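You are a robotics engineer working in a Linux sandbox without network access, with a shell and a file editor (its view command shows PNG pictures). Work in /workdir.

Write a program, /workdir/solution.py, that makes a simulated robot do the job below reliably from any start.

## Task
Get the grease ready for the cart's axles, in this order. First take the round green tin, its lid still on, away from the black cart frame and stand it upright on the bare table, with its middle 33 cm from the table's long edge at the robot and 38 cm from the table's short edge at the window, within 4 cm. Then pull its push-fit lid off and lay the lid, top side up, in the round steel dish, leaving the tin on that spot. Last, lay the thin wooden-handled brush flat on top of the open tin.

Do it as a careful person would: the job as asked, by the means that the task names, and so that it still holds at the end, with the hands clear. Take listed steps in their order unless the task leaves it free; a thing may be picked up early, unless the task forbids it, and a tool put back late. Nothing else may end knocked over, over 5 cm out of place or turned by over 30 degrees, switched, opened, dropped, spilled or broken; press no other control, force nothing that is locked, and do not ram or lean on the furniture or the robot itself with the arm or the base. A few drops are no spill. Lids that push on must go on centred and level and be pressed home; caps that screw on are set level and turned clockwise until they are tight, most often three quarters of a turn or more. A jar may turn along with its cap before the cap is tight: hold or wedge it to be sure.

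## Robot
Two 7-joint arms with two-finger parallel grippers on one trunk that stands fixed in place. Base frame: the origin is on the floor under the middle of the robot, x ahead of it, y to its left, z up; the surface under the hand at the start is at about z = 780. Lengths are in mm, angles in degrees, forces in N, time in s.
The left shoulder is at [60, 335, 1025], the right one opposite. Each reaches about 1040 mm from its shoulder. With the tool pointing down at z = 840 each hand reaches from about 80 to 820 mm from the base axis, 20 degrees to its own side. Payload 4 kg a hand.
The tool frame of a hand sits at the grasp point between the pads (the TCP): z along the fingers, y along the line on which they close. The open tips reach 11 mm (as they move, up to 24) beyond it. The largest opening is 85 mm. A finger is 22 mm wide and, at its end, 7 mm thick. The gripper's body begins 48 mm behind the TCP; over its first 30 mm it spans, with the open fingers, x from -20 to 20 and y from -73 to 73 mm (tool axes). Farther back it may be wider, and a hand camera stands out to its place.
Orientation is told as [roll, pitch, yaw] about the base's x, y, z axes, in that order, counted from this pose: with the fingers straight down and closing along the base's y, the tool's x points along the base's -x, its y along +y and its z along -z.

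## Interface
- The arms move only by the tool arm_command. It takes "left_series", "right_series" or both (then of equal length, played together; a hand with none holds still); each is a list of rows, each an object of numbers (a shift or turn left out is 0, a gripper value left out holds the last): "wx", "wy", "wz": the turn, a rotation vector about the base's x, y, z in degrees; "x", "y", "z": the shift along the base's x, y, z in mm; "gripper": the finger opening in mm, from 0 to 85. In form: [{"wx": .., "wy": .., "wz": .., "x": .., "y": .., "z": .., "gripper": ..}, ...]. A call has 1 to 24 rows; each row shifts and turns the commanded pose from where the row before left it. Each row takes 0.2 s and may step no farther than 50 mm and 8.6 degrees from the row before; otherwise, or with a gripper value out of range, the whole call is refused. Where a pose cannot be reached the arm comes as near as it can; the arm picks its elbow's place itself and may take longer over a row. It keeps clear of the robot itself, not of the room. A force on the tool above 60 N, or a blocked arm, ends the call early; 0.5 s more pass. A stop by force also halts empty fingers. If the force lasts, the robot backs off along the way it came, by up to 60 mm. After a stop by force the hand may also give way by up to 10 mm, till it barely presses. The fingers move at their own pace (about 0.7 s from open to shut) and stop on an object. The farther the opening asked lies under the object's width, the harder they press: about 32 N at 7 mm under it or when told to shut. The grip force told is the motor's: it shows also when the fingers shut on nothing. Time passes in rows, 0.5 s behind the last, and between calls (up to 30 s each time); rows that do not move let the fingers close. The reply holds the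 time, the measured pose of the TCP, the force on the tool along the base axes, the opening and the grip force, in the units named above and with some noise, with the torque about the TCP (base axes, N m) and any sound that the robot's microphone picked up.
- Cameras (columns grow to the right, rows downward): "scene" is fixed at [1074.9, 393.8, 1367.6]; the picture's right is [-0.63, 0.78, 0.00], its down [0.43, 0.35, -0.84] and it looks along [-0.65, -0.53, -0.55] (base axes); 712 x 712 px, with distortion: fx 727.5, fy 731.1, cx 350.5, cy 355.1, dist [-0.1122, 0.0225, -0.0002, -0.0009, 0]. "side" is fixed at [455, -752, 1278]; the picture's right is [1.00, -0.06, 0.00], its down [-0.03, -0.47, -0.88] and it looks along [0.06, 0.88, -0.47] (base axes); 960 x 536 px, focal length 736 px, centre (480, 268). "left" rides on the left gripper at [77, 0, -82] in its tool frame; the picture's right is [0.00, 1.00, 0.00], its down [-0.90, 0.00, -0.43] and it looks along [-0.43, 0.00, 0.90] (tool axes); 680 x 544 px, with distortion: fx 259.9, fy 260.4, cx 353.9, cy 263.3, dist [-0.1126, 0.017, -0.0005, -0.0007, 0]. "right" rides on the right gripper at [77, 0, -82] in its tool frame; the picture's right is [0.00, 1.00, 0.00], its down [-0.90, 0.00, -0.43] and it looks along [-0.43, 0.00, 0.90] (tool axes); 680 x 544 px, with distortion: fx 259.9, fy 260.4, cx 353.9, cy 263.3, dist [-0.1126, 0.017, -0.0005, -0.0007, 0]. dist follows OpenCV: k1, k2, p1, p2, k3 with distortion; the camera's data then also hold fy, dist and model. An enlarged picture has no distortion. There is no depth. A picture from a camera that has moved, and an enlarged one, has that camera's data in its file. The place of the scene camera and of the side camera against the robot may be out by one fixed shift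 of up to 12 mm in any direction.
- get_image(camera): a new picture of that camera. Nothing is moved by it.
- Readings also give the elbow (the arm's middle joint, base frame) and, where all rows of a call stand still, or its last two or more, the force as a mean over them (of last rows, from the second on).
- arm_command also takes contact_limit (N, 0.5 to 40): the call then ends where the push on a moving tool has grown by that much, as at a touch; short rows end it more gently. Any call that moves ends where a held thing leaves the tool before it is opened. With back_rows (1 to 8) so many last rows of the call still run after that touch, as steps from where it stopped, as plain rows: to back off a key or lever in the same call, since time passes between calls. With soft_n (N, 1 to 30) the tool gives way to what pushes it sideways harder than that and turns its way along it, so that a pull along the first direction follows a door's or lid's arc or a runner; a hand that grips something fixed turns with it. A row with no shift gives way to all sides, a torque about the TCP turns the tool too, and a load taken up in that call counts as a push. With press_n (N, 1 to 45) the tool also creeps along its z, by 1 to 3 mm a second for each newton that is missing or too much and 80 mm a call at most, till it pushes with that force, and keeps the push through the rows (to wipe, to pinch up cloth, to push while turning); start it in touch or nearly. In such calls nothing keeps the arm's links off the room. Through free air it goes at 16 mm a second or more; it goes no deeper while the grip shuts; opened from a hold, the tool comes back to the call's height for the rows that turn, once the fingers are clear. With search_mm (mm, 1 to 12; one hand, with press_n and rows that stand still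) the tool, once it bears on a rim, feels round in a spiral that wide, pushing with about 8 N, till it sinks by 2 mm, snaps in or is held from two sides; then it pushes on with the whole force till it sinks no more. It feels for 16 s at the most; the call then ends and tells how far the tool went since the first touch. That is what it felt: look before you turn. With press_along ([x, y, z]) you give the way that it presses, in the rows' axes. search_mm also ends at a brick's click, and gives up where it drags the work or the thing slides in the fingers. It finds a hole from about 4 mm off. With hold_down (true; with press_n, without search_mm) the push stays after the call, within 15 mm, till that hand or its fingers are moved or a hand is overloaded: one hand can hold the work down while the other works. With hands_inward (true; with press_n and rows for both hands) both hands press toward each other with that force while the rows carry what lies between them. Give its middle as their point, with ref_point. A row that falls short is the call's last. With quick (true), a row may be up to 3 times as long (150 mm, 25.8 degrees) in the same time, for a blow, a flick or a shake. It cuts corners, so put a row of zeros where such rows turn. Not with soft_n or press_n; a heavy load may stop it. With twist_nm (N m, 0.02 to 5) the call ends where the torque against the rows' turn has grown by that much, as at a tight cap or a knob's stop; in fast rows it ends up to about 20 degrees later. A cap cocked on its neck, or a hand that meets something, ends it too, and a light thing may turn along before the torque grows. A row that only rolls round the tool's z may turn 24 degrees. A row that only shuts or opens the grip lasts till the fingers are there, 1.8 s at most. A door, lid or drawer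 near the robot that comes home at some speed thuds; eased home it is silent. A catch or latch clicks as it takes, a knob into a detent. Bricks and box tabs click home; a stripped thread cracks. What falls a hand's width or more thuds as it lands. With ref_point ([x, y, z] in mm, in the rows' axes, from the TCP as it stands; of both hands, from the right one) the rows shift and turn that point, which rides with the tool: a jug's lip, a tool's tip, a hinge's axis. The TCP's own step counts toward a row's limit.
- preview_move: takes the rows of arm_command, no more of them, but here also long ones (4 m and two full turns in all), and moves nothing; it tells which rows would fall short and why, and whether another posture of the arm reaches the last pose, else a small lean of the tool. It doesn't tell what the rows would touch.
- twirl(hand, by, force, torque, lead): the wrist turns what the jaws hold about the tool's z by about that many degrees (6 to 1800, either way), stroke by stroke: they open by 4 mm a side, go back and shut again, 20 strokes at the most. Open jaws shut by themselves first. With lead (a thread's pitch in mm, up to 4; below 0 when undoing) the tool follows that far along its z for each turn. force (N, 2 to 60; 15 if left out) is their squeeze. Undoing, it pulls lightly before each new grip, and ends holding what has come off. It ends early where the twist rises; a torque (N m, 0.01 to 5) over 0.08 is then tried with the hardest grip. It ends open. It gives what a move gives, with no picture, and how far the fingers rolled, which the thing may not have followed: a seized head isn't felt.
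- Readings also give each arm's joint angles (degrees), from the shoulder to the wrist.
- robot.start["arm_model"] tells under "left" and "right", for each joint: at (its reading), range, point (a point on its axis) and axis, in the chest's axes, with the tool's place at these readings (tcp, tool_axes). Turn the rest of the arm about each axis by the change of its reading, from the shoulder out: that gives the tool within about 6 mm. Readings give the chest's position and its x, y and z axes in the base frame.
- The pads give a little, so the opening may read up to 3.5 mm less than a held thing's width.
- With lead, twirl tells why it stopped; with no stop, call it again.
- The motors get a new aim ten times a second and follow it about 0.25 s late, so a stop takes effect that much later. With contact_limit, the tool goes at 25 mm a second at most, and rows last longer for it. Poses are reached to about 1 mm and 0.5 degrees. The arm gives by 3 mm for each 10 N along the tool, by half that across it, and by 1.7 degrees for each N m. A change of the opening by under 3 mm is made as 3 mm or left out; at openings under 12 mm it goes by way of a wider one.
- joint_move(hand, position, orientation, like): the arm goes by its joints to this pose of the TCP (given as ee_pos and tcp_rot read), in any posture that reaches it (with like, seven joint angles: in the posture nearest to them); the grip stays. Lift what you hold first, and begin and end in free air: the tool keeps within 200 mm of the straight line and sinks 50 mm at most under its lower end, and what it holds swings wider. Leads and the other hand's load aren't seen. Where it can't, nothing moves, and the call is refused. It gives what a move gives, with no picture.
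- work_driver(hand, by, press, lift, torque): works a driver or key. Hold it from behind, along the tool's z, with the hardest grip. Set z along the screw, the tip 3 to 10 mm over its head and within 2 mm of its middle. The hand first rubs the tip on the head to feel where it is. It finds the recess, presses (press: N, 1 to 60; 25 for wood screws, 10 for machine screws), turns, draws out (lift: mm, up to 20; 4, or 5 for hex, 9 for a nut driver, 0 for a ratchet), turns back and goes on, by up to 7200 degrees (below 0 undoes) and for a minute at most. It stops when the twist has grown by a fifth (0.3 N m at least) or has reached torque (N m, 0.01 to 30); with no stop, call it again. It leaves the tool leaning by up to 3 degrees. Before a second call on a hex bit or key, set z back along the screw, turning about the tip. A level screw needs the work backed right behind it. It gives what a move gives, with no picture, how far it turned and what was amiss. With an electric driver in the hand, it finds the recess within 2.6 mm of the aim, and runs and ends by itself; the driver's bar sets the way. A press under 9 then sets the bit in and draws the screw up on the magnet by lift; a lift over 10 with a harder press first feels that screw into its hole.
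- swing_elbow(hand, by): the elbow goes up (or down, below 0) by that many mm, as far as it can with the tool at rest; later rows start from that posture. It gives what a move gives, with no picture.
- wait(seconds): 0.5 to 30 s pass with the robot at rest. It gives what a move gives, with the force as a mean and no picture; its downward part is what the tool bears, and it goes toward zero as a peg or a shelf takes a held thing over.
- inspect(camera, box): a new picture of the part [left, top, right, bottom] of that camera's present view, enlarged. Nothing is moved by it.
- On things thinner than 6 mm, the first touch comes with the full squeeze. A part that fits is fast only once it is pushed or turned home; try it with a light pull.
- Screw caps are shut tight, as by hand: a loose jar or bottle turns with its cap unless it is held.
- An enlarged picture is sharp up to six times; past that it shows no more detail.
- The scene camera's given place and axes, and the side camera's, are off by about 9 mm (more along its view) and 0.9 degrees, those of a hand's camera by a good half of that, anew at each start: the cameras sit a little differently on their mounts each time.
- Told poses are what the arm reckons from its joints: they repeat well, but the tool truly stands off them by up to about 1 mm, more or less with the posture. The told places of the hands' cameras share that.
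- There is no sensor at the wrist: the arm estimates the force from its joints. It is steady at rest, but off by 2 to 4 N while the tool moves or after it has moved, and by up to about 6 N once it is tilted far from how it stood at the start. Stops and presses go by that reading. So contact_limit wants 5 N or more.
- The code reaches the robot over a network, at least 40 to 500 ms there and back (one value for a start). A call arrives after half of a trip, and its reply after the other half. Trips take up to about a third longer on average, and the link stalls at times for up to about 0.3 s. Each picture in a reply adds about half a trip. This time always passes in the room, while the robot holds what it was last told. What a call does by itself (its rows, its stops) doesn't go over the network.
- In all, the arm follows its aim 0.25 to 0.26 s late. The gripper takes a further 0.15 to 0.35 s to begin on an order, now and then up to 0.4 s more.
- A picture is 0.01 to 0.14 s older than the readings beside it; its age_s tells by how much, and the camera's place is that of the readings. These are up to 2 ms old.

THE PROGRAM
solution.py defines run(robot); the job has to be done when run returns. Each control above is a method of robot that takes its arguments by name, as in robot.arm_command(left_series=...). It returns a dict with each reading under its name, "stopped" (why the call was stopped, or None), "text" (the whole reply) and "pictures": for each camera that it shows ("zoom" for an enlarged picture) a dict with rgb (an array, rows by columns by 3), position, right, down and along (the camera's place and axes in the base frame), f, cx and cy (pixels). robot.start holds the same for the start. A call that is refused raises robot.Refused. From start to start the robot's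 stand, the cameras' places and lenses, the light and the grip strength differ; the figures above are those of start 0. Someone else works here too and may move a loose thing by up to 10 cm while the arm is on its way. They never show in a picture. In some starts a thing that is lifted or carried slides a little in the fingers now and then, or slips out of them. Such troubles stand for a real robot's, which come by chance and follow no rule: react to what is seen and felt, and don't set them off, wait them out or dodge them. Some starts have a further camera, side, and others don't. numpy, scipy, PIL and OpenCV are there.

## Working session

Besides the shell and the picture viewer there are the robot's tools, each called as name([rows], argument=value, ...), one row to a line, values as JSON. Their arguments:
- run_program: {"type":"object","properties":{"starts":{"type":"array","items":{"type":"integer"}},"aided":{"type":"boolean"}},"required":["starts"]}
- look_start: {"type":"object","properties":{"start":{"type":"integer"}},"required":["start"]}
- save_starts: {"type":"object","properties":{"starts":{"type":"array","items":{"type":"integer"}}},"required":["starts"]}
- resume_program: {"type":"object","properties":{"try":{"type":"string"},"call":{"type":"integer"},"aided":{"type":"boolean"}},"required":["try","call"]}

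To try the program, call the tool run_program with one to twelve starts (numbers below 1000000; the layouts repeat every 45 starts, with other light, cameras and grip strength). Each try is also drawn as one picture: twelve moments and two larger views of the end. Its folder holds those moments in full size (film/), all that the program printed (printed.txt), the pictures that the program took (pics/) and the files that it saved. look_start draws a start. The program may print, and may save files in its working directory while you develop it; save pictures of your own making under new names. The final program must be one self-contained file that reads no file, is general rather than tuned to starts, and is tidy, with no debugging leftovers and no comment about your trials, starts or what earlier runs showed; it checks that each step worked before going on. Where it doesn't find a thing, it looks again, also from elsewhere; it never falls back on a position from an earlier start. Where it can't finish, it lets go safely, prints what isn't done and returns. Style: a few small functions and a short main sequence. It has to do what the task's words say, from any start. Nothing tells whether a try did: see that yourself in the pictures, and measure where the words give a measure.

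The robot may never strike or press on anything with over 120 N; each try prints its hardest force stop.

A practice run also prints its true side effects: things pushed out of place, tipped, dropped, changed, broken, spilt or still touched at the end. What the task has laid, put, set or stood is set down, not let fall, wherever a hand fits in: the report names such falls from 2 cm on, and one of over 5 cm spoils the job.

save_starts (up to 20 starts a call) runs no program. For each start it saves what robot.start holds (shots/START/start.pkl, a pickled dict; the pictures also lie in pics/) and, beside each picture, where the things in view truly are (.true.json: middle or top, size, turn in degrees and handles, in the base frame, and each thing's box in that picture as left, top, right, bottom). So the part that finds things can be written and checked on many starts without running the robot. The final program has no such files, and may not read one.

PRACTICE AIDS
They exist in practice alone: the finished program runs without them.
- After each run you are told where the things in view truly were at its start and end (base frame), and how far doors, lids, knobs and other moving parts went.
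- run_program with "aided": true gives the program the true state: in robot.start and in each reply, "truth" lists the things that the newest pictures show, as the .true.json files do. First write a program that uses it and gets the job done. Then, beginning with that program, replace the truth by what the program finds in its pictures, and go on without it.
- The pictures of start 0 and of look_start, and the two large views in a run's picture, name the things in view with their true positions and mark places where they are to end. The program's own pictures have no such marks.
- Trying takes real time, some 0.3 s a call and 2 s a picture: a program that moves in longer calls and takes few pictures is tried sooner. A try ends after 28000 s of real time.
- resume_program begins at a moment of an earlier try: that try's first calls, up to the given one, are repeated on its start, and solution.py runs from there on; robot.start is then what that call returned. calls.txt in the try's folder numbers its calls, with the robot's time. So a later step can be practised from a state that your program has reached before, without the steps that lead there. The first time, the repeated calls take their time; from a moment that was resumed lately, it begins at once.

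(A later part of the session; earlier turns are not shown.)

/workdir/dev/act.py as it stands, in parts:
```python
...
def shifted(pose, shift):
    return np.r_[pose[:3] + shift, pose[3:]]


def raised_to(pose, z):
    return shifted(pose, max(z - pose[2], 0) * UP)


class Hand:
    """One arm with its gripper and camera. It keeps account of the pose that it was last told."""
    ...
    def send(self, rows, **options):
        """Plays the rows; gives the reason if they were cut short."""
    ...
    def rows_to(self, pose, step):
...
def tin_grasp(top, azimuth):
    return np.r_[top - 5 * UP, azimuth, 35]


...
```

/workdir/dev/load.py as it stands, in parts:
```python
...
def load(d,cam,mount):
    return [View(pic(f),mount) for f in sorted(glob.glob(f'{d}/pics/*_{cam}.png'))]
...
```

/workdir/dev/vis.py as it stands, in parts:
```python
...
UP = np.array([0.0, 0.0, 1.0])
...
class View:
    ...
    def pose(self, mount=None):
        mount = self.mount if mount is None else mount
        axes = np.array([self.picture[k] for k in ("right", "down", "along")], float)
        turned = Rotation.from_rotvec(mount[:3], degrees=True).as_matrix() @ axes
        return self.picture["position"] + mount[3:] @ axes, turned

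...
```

```bash
cd /workdir && cat dev/act.py && cat dev/debug.py && cat dev/lg.sh && ls runs
```

```text
# ---------------------------------------------------------------- the hands

class Mishap(Exception):
    """A step did not work out; the text says what was seen or felt."""


def tool_turn(pose):
    """A pose is x, y, z, the azimuth of the camera's side, and the fingers' lean toward that side."""
    return Rotation.from_euler("ZYX", [pose[3], -pose[4], 180], degrees=True)


def finger_axis(pose):
    return tool_turn(pose).apply(UP)


def shifted(pose, shift):
    return np.r_[pose[:3] + shift, pose[3:]]


def raised_to(pose, z):
    return shifted(pose, max(z - pose[2], 0) * UP)


class Hand:
    """One arm with its gripper and camera. It keeps account of the pose that it was last told."""

    def __init__(self, robot, side):
        self.robot, self.side, self.reply = robot, side, robot.start
        self.mount = np.zeros(6)
        self.picked_at = None
        self.pose = np.array([0, 0, 0, 180, 0], float)
        self.take_pose_from_reading()

    def read(self, name):
        return np.array(self.reply[f"{self.side}_{name}"], float)

    def take_pose_from_reading(self):
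        self.turn = Rotation.from_euler("xyz", self.read("tcp_rot"), degrees=True) * tool_turn([0, 0, 0, 180, 0])
        azimuth, pitch, _ = self.turn.as_euler("ZYX", degrees=True)
        azimuth += 360 * round((self.pose[3] - azimuth) / 360)
        self.pose = np.r_[self.read("ee_pos"), azimuth, -pitch]

    def send(self, rows, **options):
        """Plays the rows; gives the reason if they were cut short."""
        for first in range(0, len(rows), 24):
            self.reply = self.robot.arm_command(**{f"{self.side}_series": rows[first:first + 24]}, **options)
            if self.reply["stopped"]:
                self.take_pose_from_reading()
                break
        return self.reply["stopped"]

    def rows_to(self, pose, step):
        start, way = self.pose, pose - self.pose
        count = int(max(np.linalg.norm(way[:3]) / step, np.linalg.norm(way[3:]) / 7)) + 1
        rows = []
        for k in range(1, count + 1):
            self.pose = start + way * k / count
            turn = (tool_turn(self.pose) * self.turn.inv()).as_rotvec(degrees=True)
            turn *= min(1, 8 / max(np.linalg.norm(turn), 1e-9))
            self.turn = Rotation.from_rotvec(turn, degrees=True) * self.turn
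            rows.append(dict(zip(("x", "y", "z", "wx", "wy", "wz"), map(float, np.r_[way[:3] / count, turn]))))
        return rows

    def move(self, *poses, step=35.0):
        """Goes through the poses in free air, and settles at the last."""
        stopped = self.send([row for pose in poses for row in self.rows_to(pose, step)] + [{}])
        if stopped:
            raise Mishap(f"the {self.side} arm {stopped}")
        off = self.read("ee_pos") - self.pose[:3]
        self.pose[:3] += off if np.linalg.norm(off) > 3 else off / 2

    def feel(self, pose, step):
        """Creeps toward the pose; tells whether a touch ended the move."""
        return bool(self.send(self.rows_to(pose, step), contact_limit=7))

    def travel(self, pose):
        """Goes to a pose, over the top of everything on the table unless it is near by."""
        if apart(pose, self.pose) < 30 and np.abs(pose[3:] - self.pose[3:]).max() < 15:
            self.move(pose)
        else:
            clear = TABLE_Z + (100 if self.holds() else 130)
            self.move(raised_to(self.pose, clear), raised_to(pose, clear), pose)

    def rise(self, height):
        self.move(shifted(self.pose, height * UP), step=20)

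    def rest(self):
        self.travel(REST[self.side])

    def reaches(self, pose):
        shoulder = SHOULDER * (1, 1 if self.side == "left" else -1, 1)
        return np.linalg.norm(pose[:3] - WRIST_TO_TCP * finger_axis(pose) - shoulder) < SHOULDER_TO_WRIST

    def grip(self, opening):
        """Sets the fingers, and gives the opening that they came to."""
        self.send([{"gripper": float(opening)}, {}, {}])
        return float(self.read("width"))

    def take(self, name, least, most):
        """Shuts the fingers on a thing, which has to have a width in this range."""
        width = self.grip(max(least - 12, 0))
        if not least < width < most:
            raise Mishap(f"the {name} was not caught: the fingers stopped at {width:.0f} mm")
        self.picked_at = self.pose

    def release(self):
        self.picked_at = None
        self.grip(min(self.read("width") + 20, 85))

    def holds(self):
        return self.picked_at is not None and self.read("gripper_force") > 5 and self.read("width") > 3

    def look(self):
        picture = self.robot.get_image(camera=self.side)["pictures"][self.side]
        return View(picture, self.mount, self.holds())

    def let_go(self):
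        """Puts what the hand holds back where it was taken, and lifts the open hand clear."""
        with suppress(Mishap):
            self.move(self.pose)
            if self.holds() and np.linalg.norm(self.pose - self.picked_at) > 10:
                self.travel(shifted(self.picked_at, 25 * UP))
                self.feel(shifted(self.picked_at, -10 * UP), step=2)
        self.release()
        self.send(self.rows_to(raised_to(self.pose, TABLE_Z + 130), 15))
        self.grip(85)


# ---------------------------------------------------------------- looking round

def lookouts(hand, guess):
    """Poses to look from: first high above the place of a guess, then one after another, nearest first."""
    near = hand.pose if guess is None else guess
    if guess is not None:
        yield np.r_[at_height(guess, TABLE_Z + 180) - 50 * heading(hand.pose[3]), hand.pose[3:]]
    yield from sorted(LOOKOUTS[hand.side], key=lambda pose: apart(pose, near))


def home_in(hand, name, find, hover, guess):
    """Hovers at a thing until a fresh picture shows it where the hand expects it."""
    elsewhere, misses = lookouts(hand, guess), 0
    for _ in range(20):
        if guess is None:
            pose = next(elsewhere, None)
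            if pose is None:
                break
            hand.travel(pose)
            guess = find(hand.look())
            continue
        aside = min(misses, 1) * (30 * UP + 35 * heading(hand.pose[3] + 90 * (-1) ** misses))
        hand.travel(shifted(hover(guess), aside))
        found = find(hand.look())
        if found is not None and np.abs(hover(found) - hover(guess)).max() < 6:
            return found
        guess, misses = found, misses + (found is None)
    raise Mishap(f"the {name} was not found")


def survey(hand, *finders):
    """Calibrates the hand's camera from one lookout after another, until all finders succeed with the views."""
    views, found = [View(hand.robot.start["pictures"][hand.side], hand.mount)], None
    for lookout in LOOKOUTS[hand.side]:
        hand.travel(lookout)
        views.insert(0, hand.look())
        if len(views) > 4 and calibrate(views):
            found = [find(views) for find in finders]
            if all(place is not None for place in found):
                break
    if found is None:
        raise Mishap(f"the {hand.side} camera's pictures do not agree")
    return found


def in_any(find):
    """Makes a finder for one view into a finder for several."""
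    return lambda views: next((place for place in map(find, views) if place is not None), None)


def find_spot(views):
    """Where the tin is to stand, measured from the table's two edges, or None."""
    long_edge = find_edge(views, np.array([400, 330, TABLE_Z]), 180)
    short_edge = find_edge(views, np.array([520, 500, TABLE_Z]), 90)
    if long_edge is None or short_edge is None:
        return None
    normals, offsets = zip(long_edge, short_edge)
    return at_height(np.linalg.solve(normals, np.subtract(offsets, (FROM_LONG_EDGE, FROM_SHORT_EDGE))), TIN_TOP_Z)


# ---------------------------------------------------------------- the tin

def tin_grasp(top, azimuth):
    return np.r_[top - 5 * UP, azimuth, 35]


def see_tin(hand, find, guess, azimuth):
    return home_in(hand, "tin", find, lambda top: shifted(tin_grasp(top, azimuth), 45 * UP), guess)


def take_tin(hand, find, top):
    """Grips the tin from above; if a finger meets something, it looks again and comes from another side."""
    azimuth = CARRY_AZIMUTH[hand.side]
    for other in azimuth + np.array([-35, 35, -70, 0]):
        hand.travel(shifted(tin_grasp(top, azimuth), 45 * UP))
        if not hand.feel(tin_grasp(top, azimuth), step=5):
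            return hand.take("tin", TIN_WIDTH - 5, LID_WIDTH + 3)
        azimuth, top = other, see_tin(hand, find, top, other)
    raise Mishap("the fingers found no room round the tin")


def stand_tin(hand, find, spot, guess):
    """Carries the tin to the spot, unless it is seen to stand there."""
    azimuth = CARRY_AZIMUTH[hand.side]
    top = see_tin(hand, find, guess, azimuth)
    if np.linalg.norm(top - spot) < 20:
        return
    take_tin(hand, find, top)
    lifted, above = shifted(hand.pose, 42 * UP), tin_grasp(spot + 20 * UP, azimuth)
    hand.move(lifted, raised_to(0.35 * lifted + 0.65 * above, lifted[2]), above, step=25)
    hand.feel(shifted(above, -32 * UP), step=2)
    hand.release()
    if np.linalg.norm(see_tin(hand, find, spot, azimuth) - spot) > 20:
        raise Mishap("the tin does not stand on its spot")


def is_tin_body(width):
    return TIN_WIDTH - 5 < width < TIN_WIDTH + 0.5


def hold_tin(right, top):
    """Grips the tin's body from the side, below the lid."""
    ahead = heading(HOLD_AZIMUTH)
    for short in (0, 3, 6):
        hold = np.r_[at_height(top, TABLE_Z + 17.5) - (16 + short) * ahead, HOLD_AZIMUTH, 65]
        right.move(shifted(hold, 45 * UP - 45 * ahead))
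        blocked = right.feel(shifted(hold, 4 * UP - 45 * ahead), step=5)
        seen = find_disc(right.look(), is_grey, LID_FACE_RADIUS, [TIN_TOP_Z])
        if blocked or seen is None or apart(seen, top) > 8:
            raise Mishap("the tin is no longer where it stood")
        right.move(shifted(hold, -30 * ahead), hold, step=10)
        if is_tin_body(right.grip(55)):
            return
        right.grip(85)
        right.move(shifted(hold, -45 * ahead), step=10)
    raise Mishap("the tin's body was not caught")


# ---------------------------------------------------------------- the lid

def lid_grasp(top, azimuth=HOLD_AZIMUTH + 360, lean=-15):
    return np.r_[top + 5.5 * UP - 0.3 * lean * heading(azimuth), azimuth, lean]


def lid_hover(top, *way):
    grasp = lid_grasp(raised_to(top, TIN_TOP_Z), *way)
    return shifted(grasp, 50 * UP - 60 * heading(grasp[3]))


def pull_apart(left, right):
    """Pulls the lid up in short steps while the other hand keeps the tin down on the table."""
    start = np.array([left.read("ee_pos")[2], right.read("ee_pos")[2]])
    pushed, down = 0.0, 2.0
    for _ in range(20):
        left.reply = right.reply = left.robot.arm_command(left_series=[{"z": 2.0}], right_series=[{"z": -down}])
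        pushed += down
        lid_up, tin_up = np.array([left.read("ee_pos")[2], right.read("ee_pos")[2]]) - start
        if left.reply["stopped"] or lid_up - tin_up > 8:
            break
        down = float(np.clip(tin_up + 2.5, 0, 6)) if lid_up - tin_up < 4 else 0.0
    if left.reply["stopped"]:
        right.take_pose_from_reading()
    else:
        right.send([{"z": pushed / 2}] * 2)
    left.take_pose_from_reading()


def pull_lid(left, right, known):
    """One hand holds the tin on its spot, the other pulls the lid off."""
    right.travel(shifted(tin_grasp(known.spot, HOLD_AZIMUTH), 55 * UP))
    top = find_lid(right.look(), [TIN_TOP_Z])
    if top is None or apart(top, known.spot) > 25:
        right.rest()
        stand_tin(left, find_lid, known.spot, known.spot)
        raise Mishap("the tin had left its spot")
    ahead, grasp = heading(HOLD_AZIMUTH), lid_grasp(top)
    hold_tin(right, top)
    left.travel(shifted(grasp, 40 * ahead - 110 * finger_axis(grasp)))
    left.move(shifted(grasp, -30 * finger_axis(grasp)))
    left.feel(grasp, step=5)
    left.take("lid", LID_WIDTH - 5, LID_WIDTH + 3)
    known.tin, known.lid_is_loose = top, True
    pull_apart(left, right)
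    left.move(shifted(left.pose, 12 * UP), shifted(left.pose, 25 * UP + 80 * ahead), step=20)
    known.lid_is_loose = is_tin_body(right.grip(55))
    right.grip(85)
    right.move(shifted(right.pose, 3 * UP - 55 * ahead), step=15)
    right.rest()


def pick_up_lid(left, top, known):
    """Picks up the loose lid, with the fingers to either side of the line to the tin or dish next to it."""
    x, y, _ = top - min(known.tin, known.dish, key=lambda place: apart(place, top))
    grasp = lid_grasp(top, (np.degrees(np.arctan2(y, x)) - 250) % 180 + 250, 15)
    left.travel(raised_to(shifted(grasp, 30 * UP), TIN_TOP_Z + 35))
    left.feel(shifted(grasp, -8 * UP), step=2.5)
    left.rise(5.5)
    left.take("lid", LID_WIDTH - 5, LID_WIDTH + 3)
    left.rise(25)
    if apart(top, known.tin) < 8:
        left.move(shifted(lid_hover(top, *grasp[3:]), -20 * UP - 30 * heading(grasp[3])))
        known.lid_is_loose = find_open_tin(left.look()) is not None


def lid_in_dish(view):
    lid, rim = find_lid(view), find_dish(view)
    return lid is not None and rim is not None and apart(lid, rim) < 30 and lid[2] < rim[2]


def lay_lid(left, known):
    """Lowers the lid and lets go once it rests inside the rim."""
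    way = left.picked_at[3:]
    for _ in range(3):
        known.dish = home_in(left, "dish", find_dish, lambda rim: lid_hover(rim, *way), known.dish)
        level = lid_grasp(known.dish, *way)
        left.move(shifted(level, 35 * UP), shifted(level, 20 * UP), step=15)
        if left.feel(shifted(level, -27 * UP), step=2) and left.pose[2] < level[2] - 3:
            left.release()
            left.rise(90)
            if lid_in_dish(left.look()):
                return
            break
    raise Mishap("the lid is not in the dish")


def move_lid(left, right, known):
    """Brings the lid into the dish: off the tin, or from wherever it has come to lie."""
    if known.lid_is_loose:
        top = home_in(left, "lid", find_lid, lid_hover, known.tin)
        if lid_in_dish(left.look()):
            return
        pick_up_lid(left, top, known)
    else:
        pull_lid(left, right, known)
    if not (known.lid_is_loose and left.holds()):
        raise Mishap("the hand does not hold the lid alone")
    lay_lid(left, known)


# ---------------------------------------------------------------- the brush

def brush_pose(underside, azimuth):
    """The pose that has the lower corners of the finger tips at this point."""
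    return np.r_[underside + 24.3 * UP - 9 * heading(azimuth), azimuth, 45]


def brush_grasp(hand, brush):
    """The grasp of the brush's middle, as square to it as the arm's reach allows."""
    for skew in (0, 10, -10, 20, -20, 30, -30, 45, -45):
        grasp = brush_pose(brush[:3] - BRUSH_HEIGHT * UP, (brush[3] - 210) % 180 + 210 + skew)
        if hand.reaches(grasp):
            return grasp
    raise Mishap("the brush is out of reach")


def take_brush(left, guess):
    def over(brush):
        grasp = brush_grasp(left, brush)
        return shifted(grasp, -90 * finger_axis(grasp))
    grasp = brush_grasp(left, home_in(left, "brush", find_brush, over, guess))
    left.grip(40)
    left.move(shifted(grasp, 35 * UP))
    left.feel(shifted(grasp, -10 * UP), step=2)
    left.rise(1)
    left.take("brush", 8, 18)
    left.rise(50)


def brush_on_tin(left, spot):
    """Looks whether the brush lies on the tin, and the tin stands on its spot."""
    pose = brush_pose(spot, BRUSH_AZIMUTH)
    for aside in (0, 40, -40):
        left.travel(shifted(pose, aside * heading(BRUSH_AZIMUTH + 90) - 100 * finger_axis(pose)))
        brush = find_brush(left.look(), TIN_TOP_Z + BRUSH_HEIGHT - 1)
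        if brush is not None:
            return apart(brush, spot) < 40
    return False


def lay_brush(left, spot, guess):
    def laid(tin):
        return brush_pose(at_height(tin, TIN_TOP_Z), BRUSH_AZIMUTH)

    def before(tin):
        return shifted(laid(tin), 25 * UP - 95 * heading(BRUSH_AZIMUTH))
    stand_tin(left, find_open_tin, spot, spot)
    take_brush(left, guess)
    left.move(before(spot), step=25)
    tin = home_in(left, "open tin", find_open_tin, before, spot)
    if apart(tin, spot) > 28:
        raise Mishap("the tin has left its spot")
    left.move(shifted(laid(tin), 25 * UP), shifted(laid(tin), 10 * UP), step=15)
    if not left.feel(shifted(laid(tin), -12 * UP), step=1):
        raise Mishap("the brush did not meet the tin")
    left.release()
    left.rise(40)
    left.grip(85)
    if not brush_on_tin(left, spot):
        raise Mishap("the brush does not lie on the tin")


# ---------------------------------------------------------------- the job

def persist(hands, step, *arguments):
    """Runs a step, and after a mishap lets go and begins it afresh."""
    for tries_left in range(4, -1, -1):
        try:
            return step(*arguments)
        except Mishap as why:
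            if not tries_left:
                raise
            print("Trying again:", why)
            for hand in hands:
                hand.let_go()
                hand.rest()


def run(robot):
    left, right = Hand(robot, "left"), Hand(robot, "right")
    to_do = ["stand the tin on its spot", "lay the lid in the dish", "lay the brush on the tin"]
    try:
        spot, brush = survey(left, find_spot, in_any(find_brush))
        if spot is None:
            raise Mishap("the table's edges were not found")
        left.rest()
        tin, dish = survey(right, in_any(find_lid), in_any(find_dish))
        known = SimpleNamespace(spot=spot, tin=tin, dish=dish, lid_is_loose=False)
        persist([right], stand_tin, right, find_lid, spot, tin)
        to_do.pop(0)
        persist([left, right], move_lid, left, right, known)
        to_do.pop(0)
        persist([left], lay_brush, left, spot, brush)
        left.rest()
    except (Mishap, robot.Refused) as why:
        print(f"Not done: {'; '.join(to_do)} ({why})")
        for hand in (left, right):
            with suppress(Mishap, robot.Refused):
                hand.let_go()
                hand.rest()


# ---- dev logging
import time as _time
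_LOG = open('log.txt', 'w')
def _log(*a):
    print(*a, file=_LOG); _LOG.flush()
np.set_printoptions(precision=1, suppress=True, linewidth=200)
_TRUTH = {}
def _note(r):
    for t in r.get('truth', []) or []:
        _TRUTH[t['name']] = t
class _Spy:
    def __init__(s, robot): s._r = robot; s.start = robot.start; s.Refused = robot.Refused; s.n = 0; _note(robot.start)
    def __getattr__(s, name):
        def call(**kw):
            r = getattr(s._r, name)(**kw); s.n += 1; _note(r)
            if name == 'arm_command':
                for h in ('left', 'right'):
                    if h + '_series' in kw:
                        extra = [l for l in r['text'].split('\n') if not l.startswith(('left', 'right', 'chest', 'time'))]
                        _log(s.n, 't%.0f' % r['time'], h[0].upper(), len(kw[h + '_series']), 'feel' if 'contact_limit' in kw else '', np.array(r[h + '_ee_pos']), np.array(r[h + '_tcp_rot']), 'F', np.array(r[h + '_ft_force']), 'w', r[h + '_width'], r[h + '_gripper_force'], *[e[:90] for e in extra])
            else:
                _log(s.n, name, kw.get('camera'), *['%s %s y%.0f t%.0f' % (t['name'].replace('grease ', '').replace('steel parts ', ''), t['centre'], t['yaw'], t['tilt']) for t in r.get('truth', []) or [] if t['name'].startswith(('grease', 'steel parts'))])
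            return r
        return call
def _wrap(name):
    f = globals()[name]
    def g(*a, **k):
        DBG.clear(); t = _time.process_time(); r = f(*a, **k)
        _log('   ', name, r if name != 'calibrate' else (r, a[0][0].mount), ['%.2f' % np.max(d) for d in DBG], '%.1fs' % (_time.process_time() - t))
        return r
    globals()[name] = g
for _n in ('find_lid', 'find_dish', 'find_open_tin', 'find_brush', 'find_spot', 'calibrate'):
    _wrap(_n)
_run = run
def run(robot):
    _run(_Spy(robot))
# usage: lg.sh dir from to
sed -E 's/stopped in row ([0-9]+) \([a-z]+ hand\): the force on the tool changed.*/TOUCH\1/; s/ +/ /g; s/\[ /[/g; s/\.0([],])/\1/g' runs/$1/log.txt | awk -v a=$2 -v b=$3 '{ if ($1 ~ /^[0-9]+$/) n=$1; if (n>=a && n<=b) print }' | cut -c1-${4:-170}
004_start0
005_start0
006_start0
007_start0
008_start0
008_start1
008_start10
008_start12
008_start14
008_start15
008_start16
008_start2
008_start3
008_start4
008_start7
008_start8
009_start3
010_start3
010_start5
010_start6
010_start9
011_start11
011_start13
011_start5
011_start6
012_start0
012_start10
012_start13
012_start16
012_start17
012_start18
013_start0
013_start11
013_start13
013_start19
013_start5
014_start19
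014_start20
014_start21
014_start22
014_start23
014_start24
```

```bash
cd /workdir && sh dev/lg.sh 014_start20 10 50 200; echo; sed -n 20,30p runs/014_start20/calls.txt | cut -c1-400; ls runs/014_start20
```

```text
10 t24 R 10 [480. -260.3 1059.6] [0. 20.1 -40. ] F [-2.4 0.4 -0.2] w 85.1 0.0
11 get_image right tin [523, -289, 844] y90 t0 brush [770, -119, 792] y90 t0 tin lid [523, -289, 859] y90 t0 dish [440, -130, 809] y90 t0
12 t29 R 19 [639.9 -159.1 1000.8] [-0.2 35.2 -149.8] F [0. -1.5 -0.4] w 85.1 0.0
13 get_image right tin [523, -289, 844] y90 t0 brush [770, -119, 792] y90 t0 tin lid [523, -289, 859] y90 t0 dish [440, -130, 809] y90 t0
14 t32 R 14 [559.6 -240.3 1020.7] [-0.1 0.2 -85. ] F [0. 1.1 0.8] w 85.1 0.0
15 get_image right tin [523, -289, 844] y90 t0 brush [770, -119, 792] y90 t0 tin lid [523, -289, 859] y90 t0 dish [440, -130, 809] y90 t0
16 t35 R 10 [470.3 -330.1 1009.3] [0.1 24.9 -119.8] F [1.8 0.7 0.6] w 85.1 0.1
17 get_image right tin [523, -289, 844] y90 t0 brush [770, -119, 792] y90 t0 tin lid [523, -289, 859] y90 t0 dish [440, -130, 809] y90 t0
 calibrate (True, array([0.4, -0.4, 0.4, 0.1, 1.6, 1.1])) [] 0.9s
 find_lid [521.9 -289.4 864.9] ['0.96'] 0.9s
 find_dish [438.9 -130.6 830. ] ['0.89'] 0.2s
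18 t39 R 7 [521.3 -288.9 905.2] [-0.1 35. -109.9] F [-3. -0.4 0.5] w 85.1 0.0
19 get_image right tin [523, -289, 844] y90 t0 brush [770, -119, 792] y90 t0 tin lid [523, -289, 859] y90 t0 dish [440, -130, 809] y90 t0
 find_lid [522.3 -289.6 863.2] ['0.97'] 0.7s
20 t41 R 2 [522.2 -288.9 903.2] [-0.1 35. -109.9] F [-1.8 0. 2.1] w 85.1 0.1
21 t44 R 10 feel [522.3 -289. 857.5] [-0.1 35. -109.9] F [0. -0.9 2.1] w 85.1 0.0
22 t45 R 3 [522.1 -288.9 858.3] [-0.1 35. -109.9] F [-0.4 -1.3 3.4] w 74.3 38.9
23 t50 R 22 [651.6 107.3 844.7] [-0.2 35.1 -110.1] F [-1.4 0.2 -0.5] w 74.3 39.0
24 t56 R 24 feel [665.8 107.1 823.7] [0. 36.1 -111.9] F [0. -3.1 -1. ] w 74.3 39.1
25 t57 R 3 feel [666.5 107. 822.4] [0. 36.1 -112.4] F [-2.2 -1.8 -0.5] w 74.3 38.6
26 t58 R 3 [666.6 107. 822.5] [0. 36.1 -112.4] F [-2.8 -1.7 0.6] w 85.1 0.1
27 t60 R 3 [667.7 105.5 851.3] [0.1 36.1 -112.4] F [-2.7 -0.2 0.2] w 85.1 0.1
28 get_image right tin [668, 110, 798] y83 t0 brush [770, -119, 792] y90 t0 tin lid [668, 110, 813] y83 t0 dish [440, -130, 809] y90 t0
 find_lid [667.8 109. 816.3] ['0.99'] 0.4s
29 t61 R 2 [668.4 106.3 852.1] [0. 36.1 -112.4] F [-3.2 1.1 -0.3] w 85.1 0.0
30 get_image right tin [668, 110, 798] y83 t0 brush [770, -119, 792] y90 t0 tin lid [668, 110, 813] y83 t0 dish [440, -130, 809] y90 t0
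 find_lid [667.8 109. 816.2] ['0.99'] 0.4s
31 t62 R 2 [668.5 106.1 852.5] [0. 36.1 -112.4] F [-3.6 0.7 -0.5] w 85.1 0.0
32 t64 R 3 [668.5 106. 852.5] [0. 36.1 -112.4] F [-3.5 0.5 -0.7] w 85.1 0.0
33 t64 R 4 [670.2 104.1 873.8] [0. 36.3 -112.9] F [-0.5 -0.7 1. ] w 85.1 0.0
34 t66 R 3 [670. 104.3 873.8] [0. 36.3 -112.9] F [-0.3 -0.6 1. ] w 85.1 0.1
35 t70 R 17 [561.5 -332.6 963.4] [1. 26.5 -112.4] F [-1.1 1.2 0. ] w 85.1 0.0
36 t72 R 6 [522.5 -288.9 904.9] [0.4 36.4 -112.8] F [-1.4 -1.2 1.7] w 85.1 0.0
37 get_image right tin [668, 110, 798] y83 t0 brush [770, -119, 792] y90 t0 dish [440, -130, 809] y90 t0 tin lid [668, 110, 813] y83 t0
 find_lid None ['0.05'] 0.7s
38 t74 R 6 [504.5 -336.3 960.4] [0.4 36.4 -112.8] F [-1. -1.3 0.3] w 85.1 0.1
39 get_image right tin [668, 110, 798] y83 t0 brush [770, -119, 792] y90 t0 dish [440, -130, 809] y90 t0 tin lid [668, 110, 813] y83 t0
 find_lid None ['0.04'] 0.8s
40 t78 R 14 [480.6 -260.5 1060.6] [1.1 21.4 -42.5] F [-2.9 0. 0.2] w 85.1 0.0
41 get_image right tin [668, 110, 798] y83 t0 brush [770, -119, 792] y90 t0 dish [440, -130, 809] y90 t0 tin lid [668, 110, 813] y83 t0
 find_lid [669.1 110.7 816.3] ['0.92'] 0.9s
42 t83 R 17 [666. 87.2 929.2] [0.4 34.5 -104. ] F [-2.9 -1.6 -0.1] w 85.1 0.0
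43 get_image right tin [668, 110, 798] y83 t0 brush [770, -119, 792] y90 t0 tin lid [668, 110, 813] y83 t0 dish [440, -130, 809] y90 t0
 find_lid [668. 109.2 815.9] ['0.99'] 0.7s
44 t85 R 4 [667.4 88.3 922.4] [0.4 34.5 -104.5] F [-2.4 -0.4 2.3] w 85.1 0.1
45 t87 R 23 feel [668.7 91.5 898.1] [0.4 34.5 -104.5] F [-2.8 -1. 0.7] w 85.1 0.1
46 t88 R 3 [668.7 91.5 898.1] [0.4 34.5 -104.5] F [-2.8 -1.2 0.7] w 54.0 0.0
47 t90 R 2 [668.7 91.5 898. ] [0.4 34.5 -104.5] F [-2.9 -1.2 0.8] w 54.0 0.0
48 t91 R 3 [668.7 91.6 898. ] [0.4 34.5 -104.5] F [-2.7 -1.1 0.8] w 74.0 0.0
49 t92 R 1 [670.1 90.6 910.5] [0.6 34.9 -104.9] F [-2.9 -1.2 0. ] w 74.0 0.2
50 t94 R 3 [670.4 89.6 910.1] [0.6 34.9 -104.9] F [-3.4 1. 0.6] w 85.1 0.1

20 40.9 s arm_command
21 43.5 s arm_command
22 45.1 s arm_command
23 50.4 s arm_command
24 55.9 s arm_command
25 57.1 s arm_command
26 58.5 s arm_command
27 59.5 s arm_command
28 59.6 s get_image
29 60.8 s arm_command
30 60.9 s get_image
calls.txt
film
film.png
log.txt
pics
printed.txt
solution.py
```

```bash
cd /workdir && sh dev/lg.sh 014_start20 1 10 200; ls runs/014_start20/film; cat runs/014_start20/printed.txt; cat dev/collect.py | head -40
```

```text
1 t3 L 11 [470.2 370. 1079.5] [0.1 9.9 34.8] F [0.5 -1.2 0.6] w 85.1 0.1
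2 get_image left tin [523, -289, 844] y90 t0 brush [770, -119, 792] y90 t0 tin lid [523, -289, 859] y90 t0 dish [440, -130, 809] y90 t0
3 t6 L 10 [539.7 439.9 1060.3] [0.1 10. 79.9] F [-0.1 -0.7 0.7] w 85.1 0.1
4 get_image left tin [523, -289, 844] y90 t0 brush [770, -119, 792] y90 t0 tin lid [523, -289, 859] y90 t0 dish [440, -130, 809] y90 t0
5 t10 L 16 [689.6 49.5 940.9] [0.1 24.8 120. ] F [-1.3 0. 0.2] w 85.1 0.1
6 get_image left tin [523, -289, 844] y90 t0 brush [770, -119, 792] y90 t0 tin lid [523, -289, 859] y90 t0 dish [440, -130, 809] y90 t0
7 t13 L 14 [599.2 279.6 1020.2] [-0.2 15.1 -164.9] F [0.4 -0.1 -0.6] w 85.1 0.0
8 get_image left tin [523, -289, 844] y90 t0 brush [770, -119, 792] y90 t0 tin lid [523, -289, 859] y90 t0 dish [440, -130, 809] y90 t0
 calibrate (True, array([0.3, -0.4, -0.4, 1.7, 2.8, 1. ])) [] 1.2s
 find_spot [660. 135.5 817. ] ['0.95', '0.91'] 0.8s
 find_brush None ['0.17'] 1.8s
 find_brush [769.9 -120.2 791. 89. ] ['0.70'] 1.6s
9 t22 L 12 [599.4 359.4 1019.8] [0. -15.2 -110.1] F [0.5 -0.6 0.6] w 85.1 0.0
10 t24 R 10 [480. -260.3 1059.6] [0. 20.1 -40. ] F [-2.4 0.4 -0.2] w 85.1 0.0
00_0s.png
01_13s.png
02_35s.png
03_50s.png
04_62s.png
05_78s.png
06_98s.png
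07_113s.png
08_127s.png
09_146s.png
10_178s.png
11_196s.png
Trying again: the tin does not stand on its spot
Trying again: the tin was not caught: the fingers stopped at 54 mm
Trying again: the tin was not caught: the fingers stopped at 54 mm
Trying again: the tin was not caught: the fingers stopped at 54 mm
Not done: stand the tin on its spot; lay the lid in the dish; lay the brush on the tin (the tin was not caught: the fingers stopped at 54 mm)


def _collect(robot):
    left = Hand(robot, "left")
    spot = survey(left, find_spot)
    rng = np.random.default_rng(int(abs(left.mount).sum() * 1e4))
    places = [(10, -10, 780), (-190, 0, 780), (190, -270, 788), (20, -235, 788), (60, -150, 788)]
    order = rng.permutation(5)[:3]
    def true():
        t = _TRUTH['grease brush']; return np.r_[t['centre'][:2], t['centre'][2] + 3, t['yaw']]
    for k in range(4):
        for _ in range(2):
            b = true(); az = rng.uniform(280, 340)
            pose = np.r_[at_height(b, 930) + np.r_[rng.uniform(-90, 90, 2), 0] - 70 * heading(az), az, 25]
            if left.reaches(pose):
                left.travel(pose); left.look()
        b = true(); grasp = brush_grasp(left, b)
        left.travel(shifted(grasp, -90 * finger_axis(grasp))); left.look()
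        if k == 0: robot.inspect(camera="left", box=[204, 110, 504, 350])
        if k == 3: break
        b = true(); grasp = brush_grasp(left, b)
        left.grip(40)
        left.move(shifted(grasp, 35 * UP))
        left.feel(shifted(grasp, -10 * UP), step=2)
        left.rise(1)
        left.take("brush", 8, 18)
        left.rise(50)
        left.look()
        p = places[order[k]]
        for _ in range(50):
            laid = brush_pose(at_height(spot + p, p[2]) + np.r_[rng.uniform(-20, 20, 2), 0], rng.uniform(250, 290 if order[k] == 4 else 340 if order[k] == 3 else 380))
            if left.reaches(laid): break
        left.travel(shifted(laid, 25 * UP)); left.look()
        left.feel(shifted(laid, -6 * UP), step=2)
        left.release(); left.rise(40); left.grip(85); left.look()
def run(robot):
    try: _collect(_Spy(robot))
    except Mishap as e: print(e)
```

View /workdir/runs/014_start20/film.png

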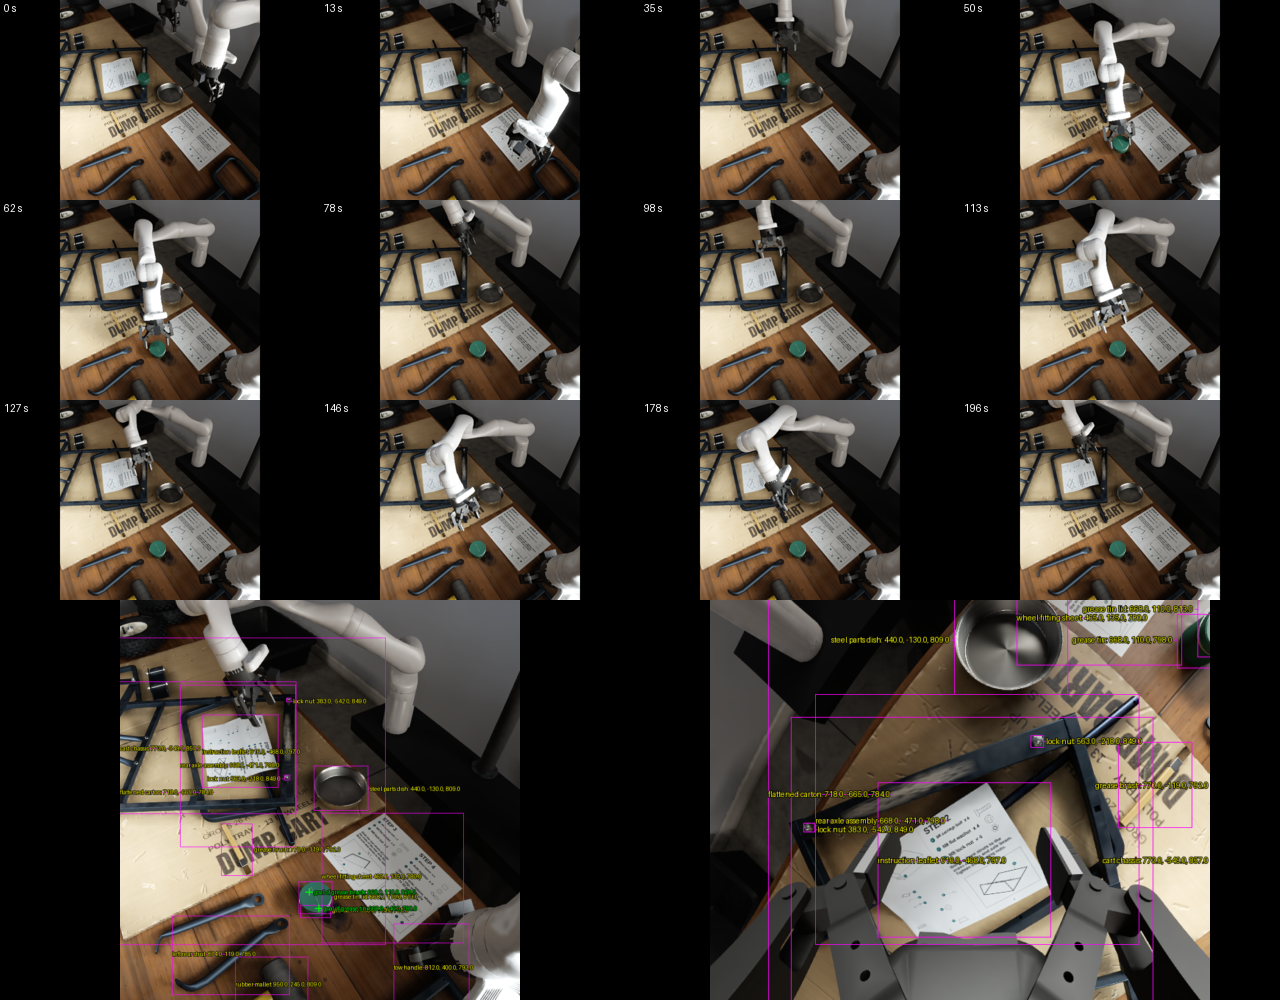

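```bash
cd /workdir && cat > dev/diag.py <<'EOF'


def run(robot):
    np.set_printoptions(precision=1, suppress=True, linewidth=200)
    left, right = Hand(robot, "left"), Hand(robot, "right")
    right.pose[3] = right.pose[3] % 360
    def show(tag):
        r = right.reply
        print(tag, np.array(r['right_ee_pos']), np.array(r['right_tcp_rot']), 'J', np.array(r['right_joint angles']), 'E', np.array(r['right_elbow']))
    show('start')
    print('left', robot.start['left_joint angles'], robot.start['left_elbow'])
    if 'arm_model' in robot.start: print([j['range'] for j in robot.start['arm_model']['right']['joints']] if 'joints' in robot.start['arm_model']['right'] else robot.start['arm_model']['right'])
    spot = np.array([660, 135.5, 817])
    lifted, above = shifted(right.pose, 42 * UP), tin_grasp(spot + 20 * UP, 70)
    p0, t0 = right.pose.copy(), right.turn
    rows = [row for pose in (lifted, raised_to(0.35 * lifted + 0.65 * above, lifted[2]), above) for row in right.rows_to(pose, 25)]
    print(robot.preview_move(right_series=rows)['text'][:1500])
    for k in range(0, len(rows), 4):
        right.send(rows[k:k + 4]); show(k)
    print(right.reply['text'])
EOF
cat dev/vis.py dev/act.py dev/diag.py > solution.py; python -c "
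import pickle
s=pickle.load(open('shots/20/start.pkl','rb')); print(s['arm_model']['right']); print(s['right_joint angles'], s['left_joint angles'])"
```

```text
{'at': [118.64, -28.15, 71.02, 90.3, 26.9, 98.53, 134.3], 'range': [[-175.0, 175.0], [-126.0, 126.0], [-175.0, 175.0], [2.0, 145.0], [-175.0, 175.0], [-117.0, 117.0], [-175.0, 175.0]], 'point': [[60.0, -330.0, -128.4], [64.7, -327.4, 0.0], [117.9, -411.5, 185.5], [161.1, -494.9, 373.8], [300.8, -343.9, 407.7], [373.9, -268.9, 423.5], [374.0, -268.8, 256.0]], 'axis': [[0.0, 0.0, 1.0], [-0.8776, -0.4793, 0.0], [-0.2262, 0.4141, -0.8817], [-0.685, 0.5759, 0.4462], [-0.6913, -0.707, -0.1489], [-0.7149, 0.6993, -0.0013], [-0.0014, 0.0005, 1.0]], 'slides': [False, False, False, False, False, False, False], 'tcp': [374.2, -268.9, 114.0], 'tool_axes': [[-1.0, 0.0012, -0.0014], [0.0012, 1.0, -0.0005], [0.0014, -0.0005, -1.0]]}
[118.6, -28.2, 71.0, 90.3, 26.9, 98.5, 134.3] [15.5, 21.6, -22.8, 79.0, 8.3, 81.0, 141.9]
```

resume_program(try="014_start20", call=22, aided=true)

```text
start 20: the program ran to its end; ended at 54 s after 7 calls; force stops 0; side effects: grease lid is still touched; picture: runs/015_start20/film.png
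truly, at the start (base frame, mm): grease tin middle [523.0, -289.0, 844.0], turned 90.0 degrees; assembly table right end top [660.0, 140.0, 780.0], turned 90.0 degrees; grease brush middle [770.0, -119.0, 792.0], turned 90.0 degrees; wheel fitting sheet middle [465.0, 135.0, 780.0], its own corners [[583.0, 1.0, 780.0], [563.0, 284.0, 780.0], [347.0, 269.0, 780.0], [367.0, -14.0, 780.0]], 100% lying open; grease tin lid middle [523.0, -289.0, 859.0], turned 90.0 degrees; steel parts dish middle [440.0, -130.0, 809.0], turned 90.0 degrees; lock nut middle [563.0, -218.0, 849.0], turned 90.0 degrees; lock nut middle [383.0, -542.0, 849.0], turned 90.0 degrees
truly, at the end (base frame, mm): grease tin middle [651.0, 107.0, 831.0], turned 90.0 degrees; assembly table right end top [660.0, 140.0, 780.0], turned 90.0 degrees; grease brush middle [770.0, -119.0, 792.0], turned 90.0 degrees; grease tin lid middle [651.0, 107.0, 845.0], turned 90.0 degrees; wheel fitting sheet middle [465.0, 135.0, 780.0], its own corners [[583.0, 1.0, 780.0], [563.0, 284.0, 780.0], [347.0, 269.0, 780.0], [367.0, -14.0, 780.0]], 100% lying open; left rear strut middle [874.0, 119.0, 785.0], turned 123.0 degrees; tow handle middle [812.0, 400.0, 793.0], turned 90.0 degrees; rubber mallet middle [950.0, 245.0, 809.0], turned -177.0 degrees; right rear strut middle [895.0, 34.0, 785.0], turned -122.0 degrees; steel parts dish middle [440.0, -130.0, 809.0], turned 90.0 degrees; lock nut middle [563.0, -218.0, 849.0], turned 90.0 degrees
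34.9]
{'at': [118.64, -28.15, 71.02, 90.3, 26.9, 98.53, 134.3], 'range': [[-175.0, 175.0], [-126.0, 126.0], [-175.0, 175.0], [2.0, 145.0], [-175.0, 175.0], [-117.0, 117.0], [-175.0, 175.0]], 'point': [[60.0, -330.0, -128.4], [64.7, -327.4, 0.0], [117.9, -411.5, 185.5], [161.1, -494.9, 373.8], [300.8, -343.9, 407.7], [373.9, -268.9, 423.5], [374.0, -268.8, 256.0]], 'axis': [[0.0, 0.0, 1.0], [-0.8776, -0.4793, 0.0], [-0.2262, 0.4141, -0.8817], [-0.685, 0.5759, 0.4462], [-0.6913, -0.707, -0.1489], [-0.7149, 0.6993, -0.0013], [-0.0014, 0.0005, 1.0]], 'slides': [False, False, False, False, False, False, False], 'tcp': [374.2, -268.9, 114.0], 'tool_axes': [[-1.0, 0.0012, -0.0014], [0.0012, 1.0, -0.0005], [0.0014, -0.0005, -1.0]]}
right hand would fall short: row 20, 21 (row 20: joint 1 at its end (1 is at the shoulder); short by 8.0 mm and 0.0 degrees; another posture of the arm reaches the last pose)
0 [ 537.3 -242.7  900.1] [  -0.1   35.  -109.9] J [130.8 -42.3 124.9 108.8  -0.5  33.9  75.9] E [ 254.1 -531.  1339.1]
4 [ 567.5 -151.6  900.3] [   0.    34.9 -109.9] J [147.  -42.3 129.9 104.2  -0.8  29.8  66.7] E [ 302.9 -469.  1338.9]
8 [598.4 -59.5 899.6] [   0.    34.9 -109.9] J [163.3 -44.1 136.4  95.5  -0.5  29.   58.1] E [ 342.  -397.  1329.9]
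12 [626.1  29.2 880.3] [   0.    34.9 -109.9] J [175.5 -51.  137.7  84.8  10.2  29.1  43.7] E [ 385.  -339.1 1293. ]
16 [652.1 108.  845.3] [   0.1   35.2 -110.1] J [175.3 -80.6  94.5  73.1  78.3  53.3   2.4] E [ 473.9 -352.1 1099.9]
20 [651.6 106.9 844.6] [   0.1   35.3 -110.1] J [175.1 -80.5  94.7  73.4  78.3  53.    2.3] E [ 473.1 -353.2 1101.1]
time: 53.6
left_ee_pos: [599.3, 359.6, 1020.0]
left_tcp_rot: [0.0, -15.2, -110.1]
left_ft_force: [-1.0, -1.0, 0.1]
left_moment: [0.28, -0.28, -0.12]
left_width: 85.1
left_gripper_force: 0.0
left_joint angles: [7.1, 42.0, 40.3, 58.2, -36.2, 98.5, -44.1]
left_elbow: [343.2, 302.0, 1334.9]
right_ee_pos: [651.6, 106.9, 844.6]
right_tcp_rot: [0.1, 35.3, -110.1]
right_ft_force: [-2.2, 0.5, 0.3]
right_moment: [0.06, -0.11, -0.07]
right_width: 74.3
right_gripper_force: 38.5
right_joint angles: [175.1, -80.5, 94.7, 73.4, 78.3, 53.0, 2.3]
right_elbow: [473.1, -353.2, 1101.1]
right hand out of reach, approached as far as the arm can: row 1 (row 1: joint 1 at its end (1 is at the shoulder); short by 24.0 mm and 0.0 degrees)
right joints allow a turn about the tool's z of: [180.0, -170.0]
chest position: [0.1, 0.1, 1024.7]
chest axes: [[1.0, 0.0, 0.0], [0.0, 1.0, 0.0], [0.0, 0.0, 1.0]]
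```

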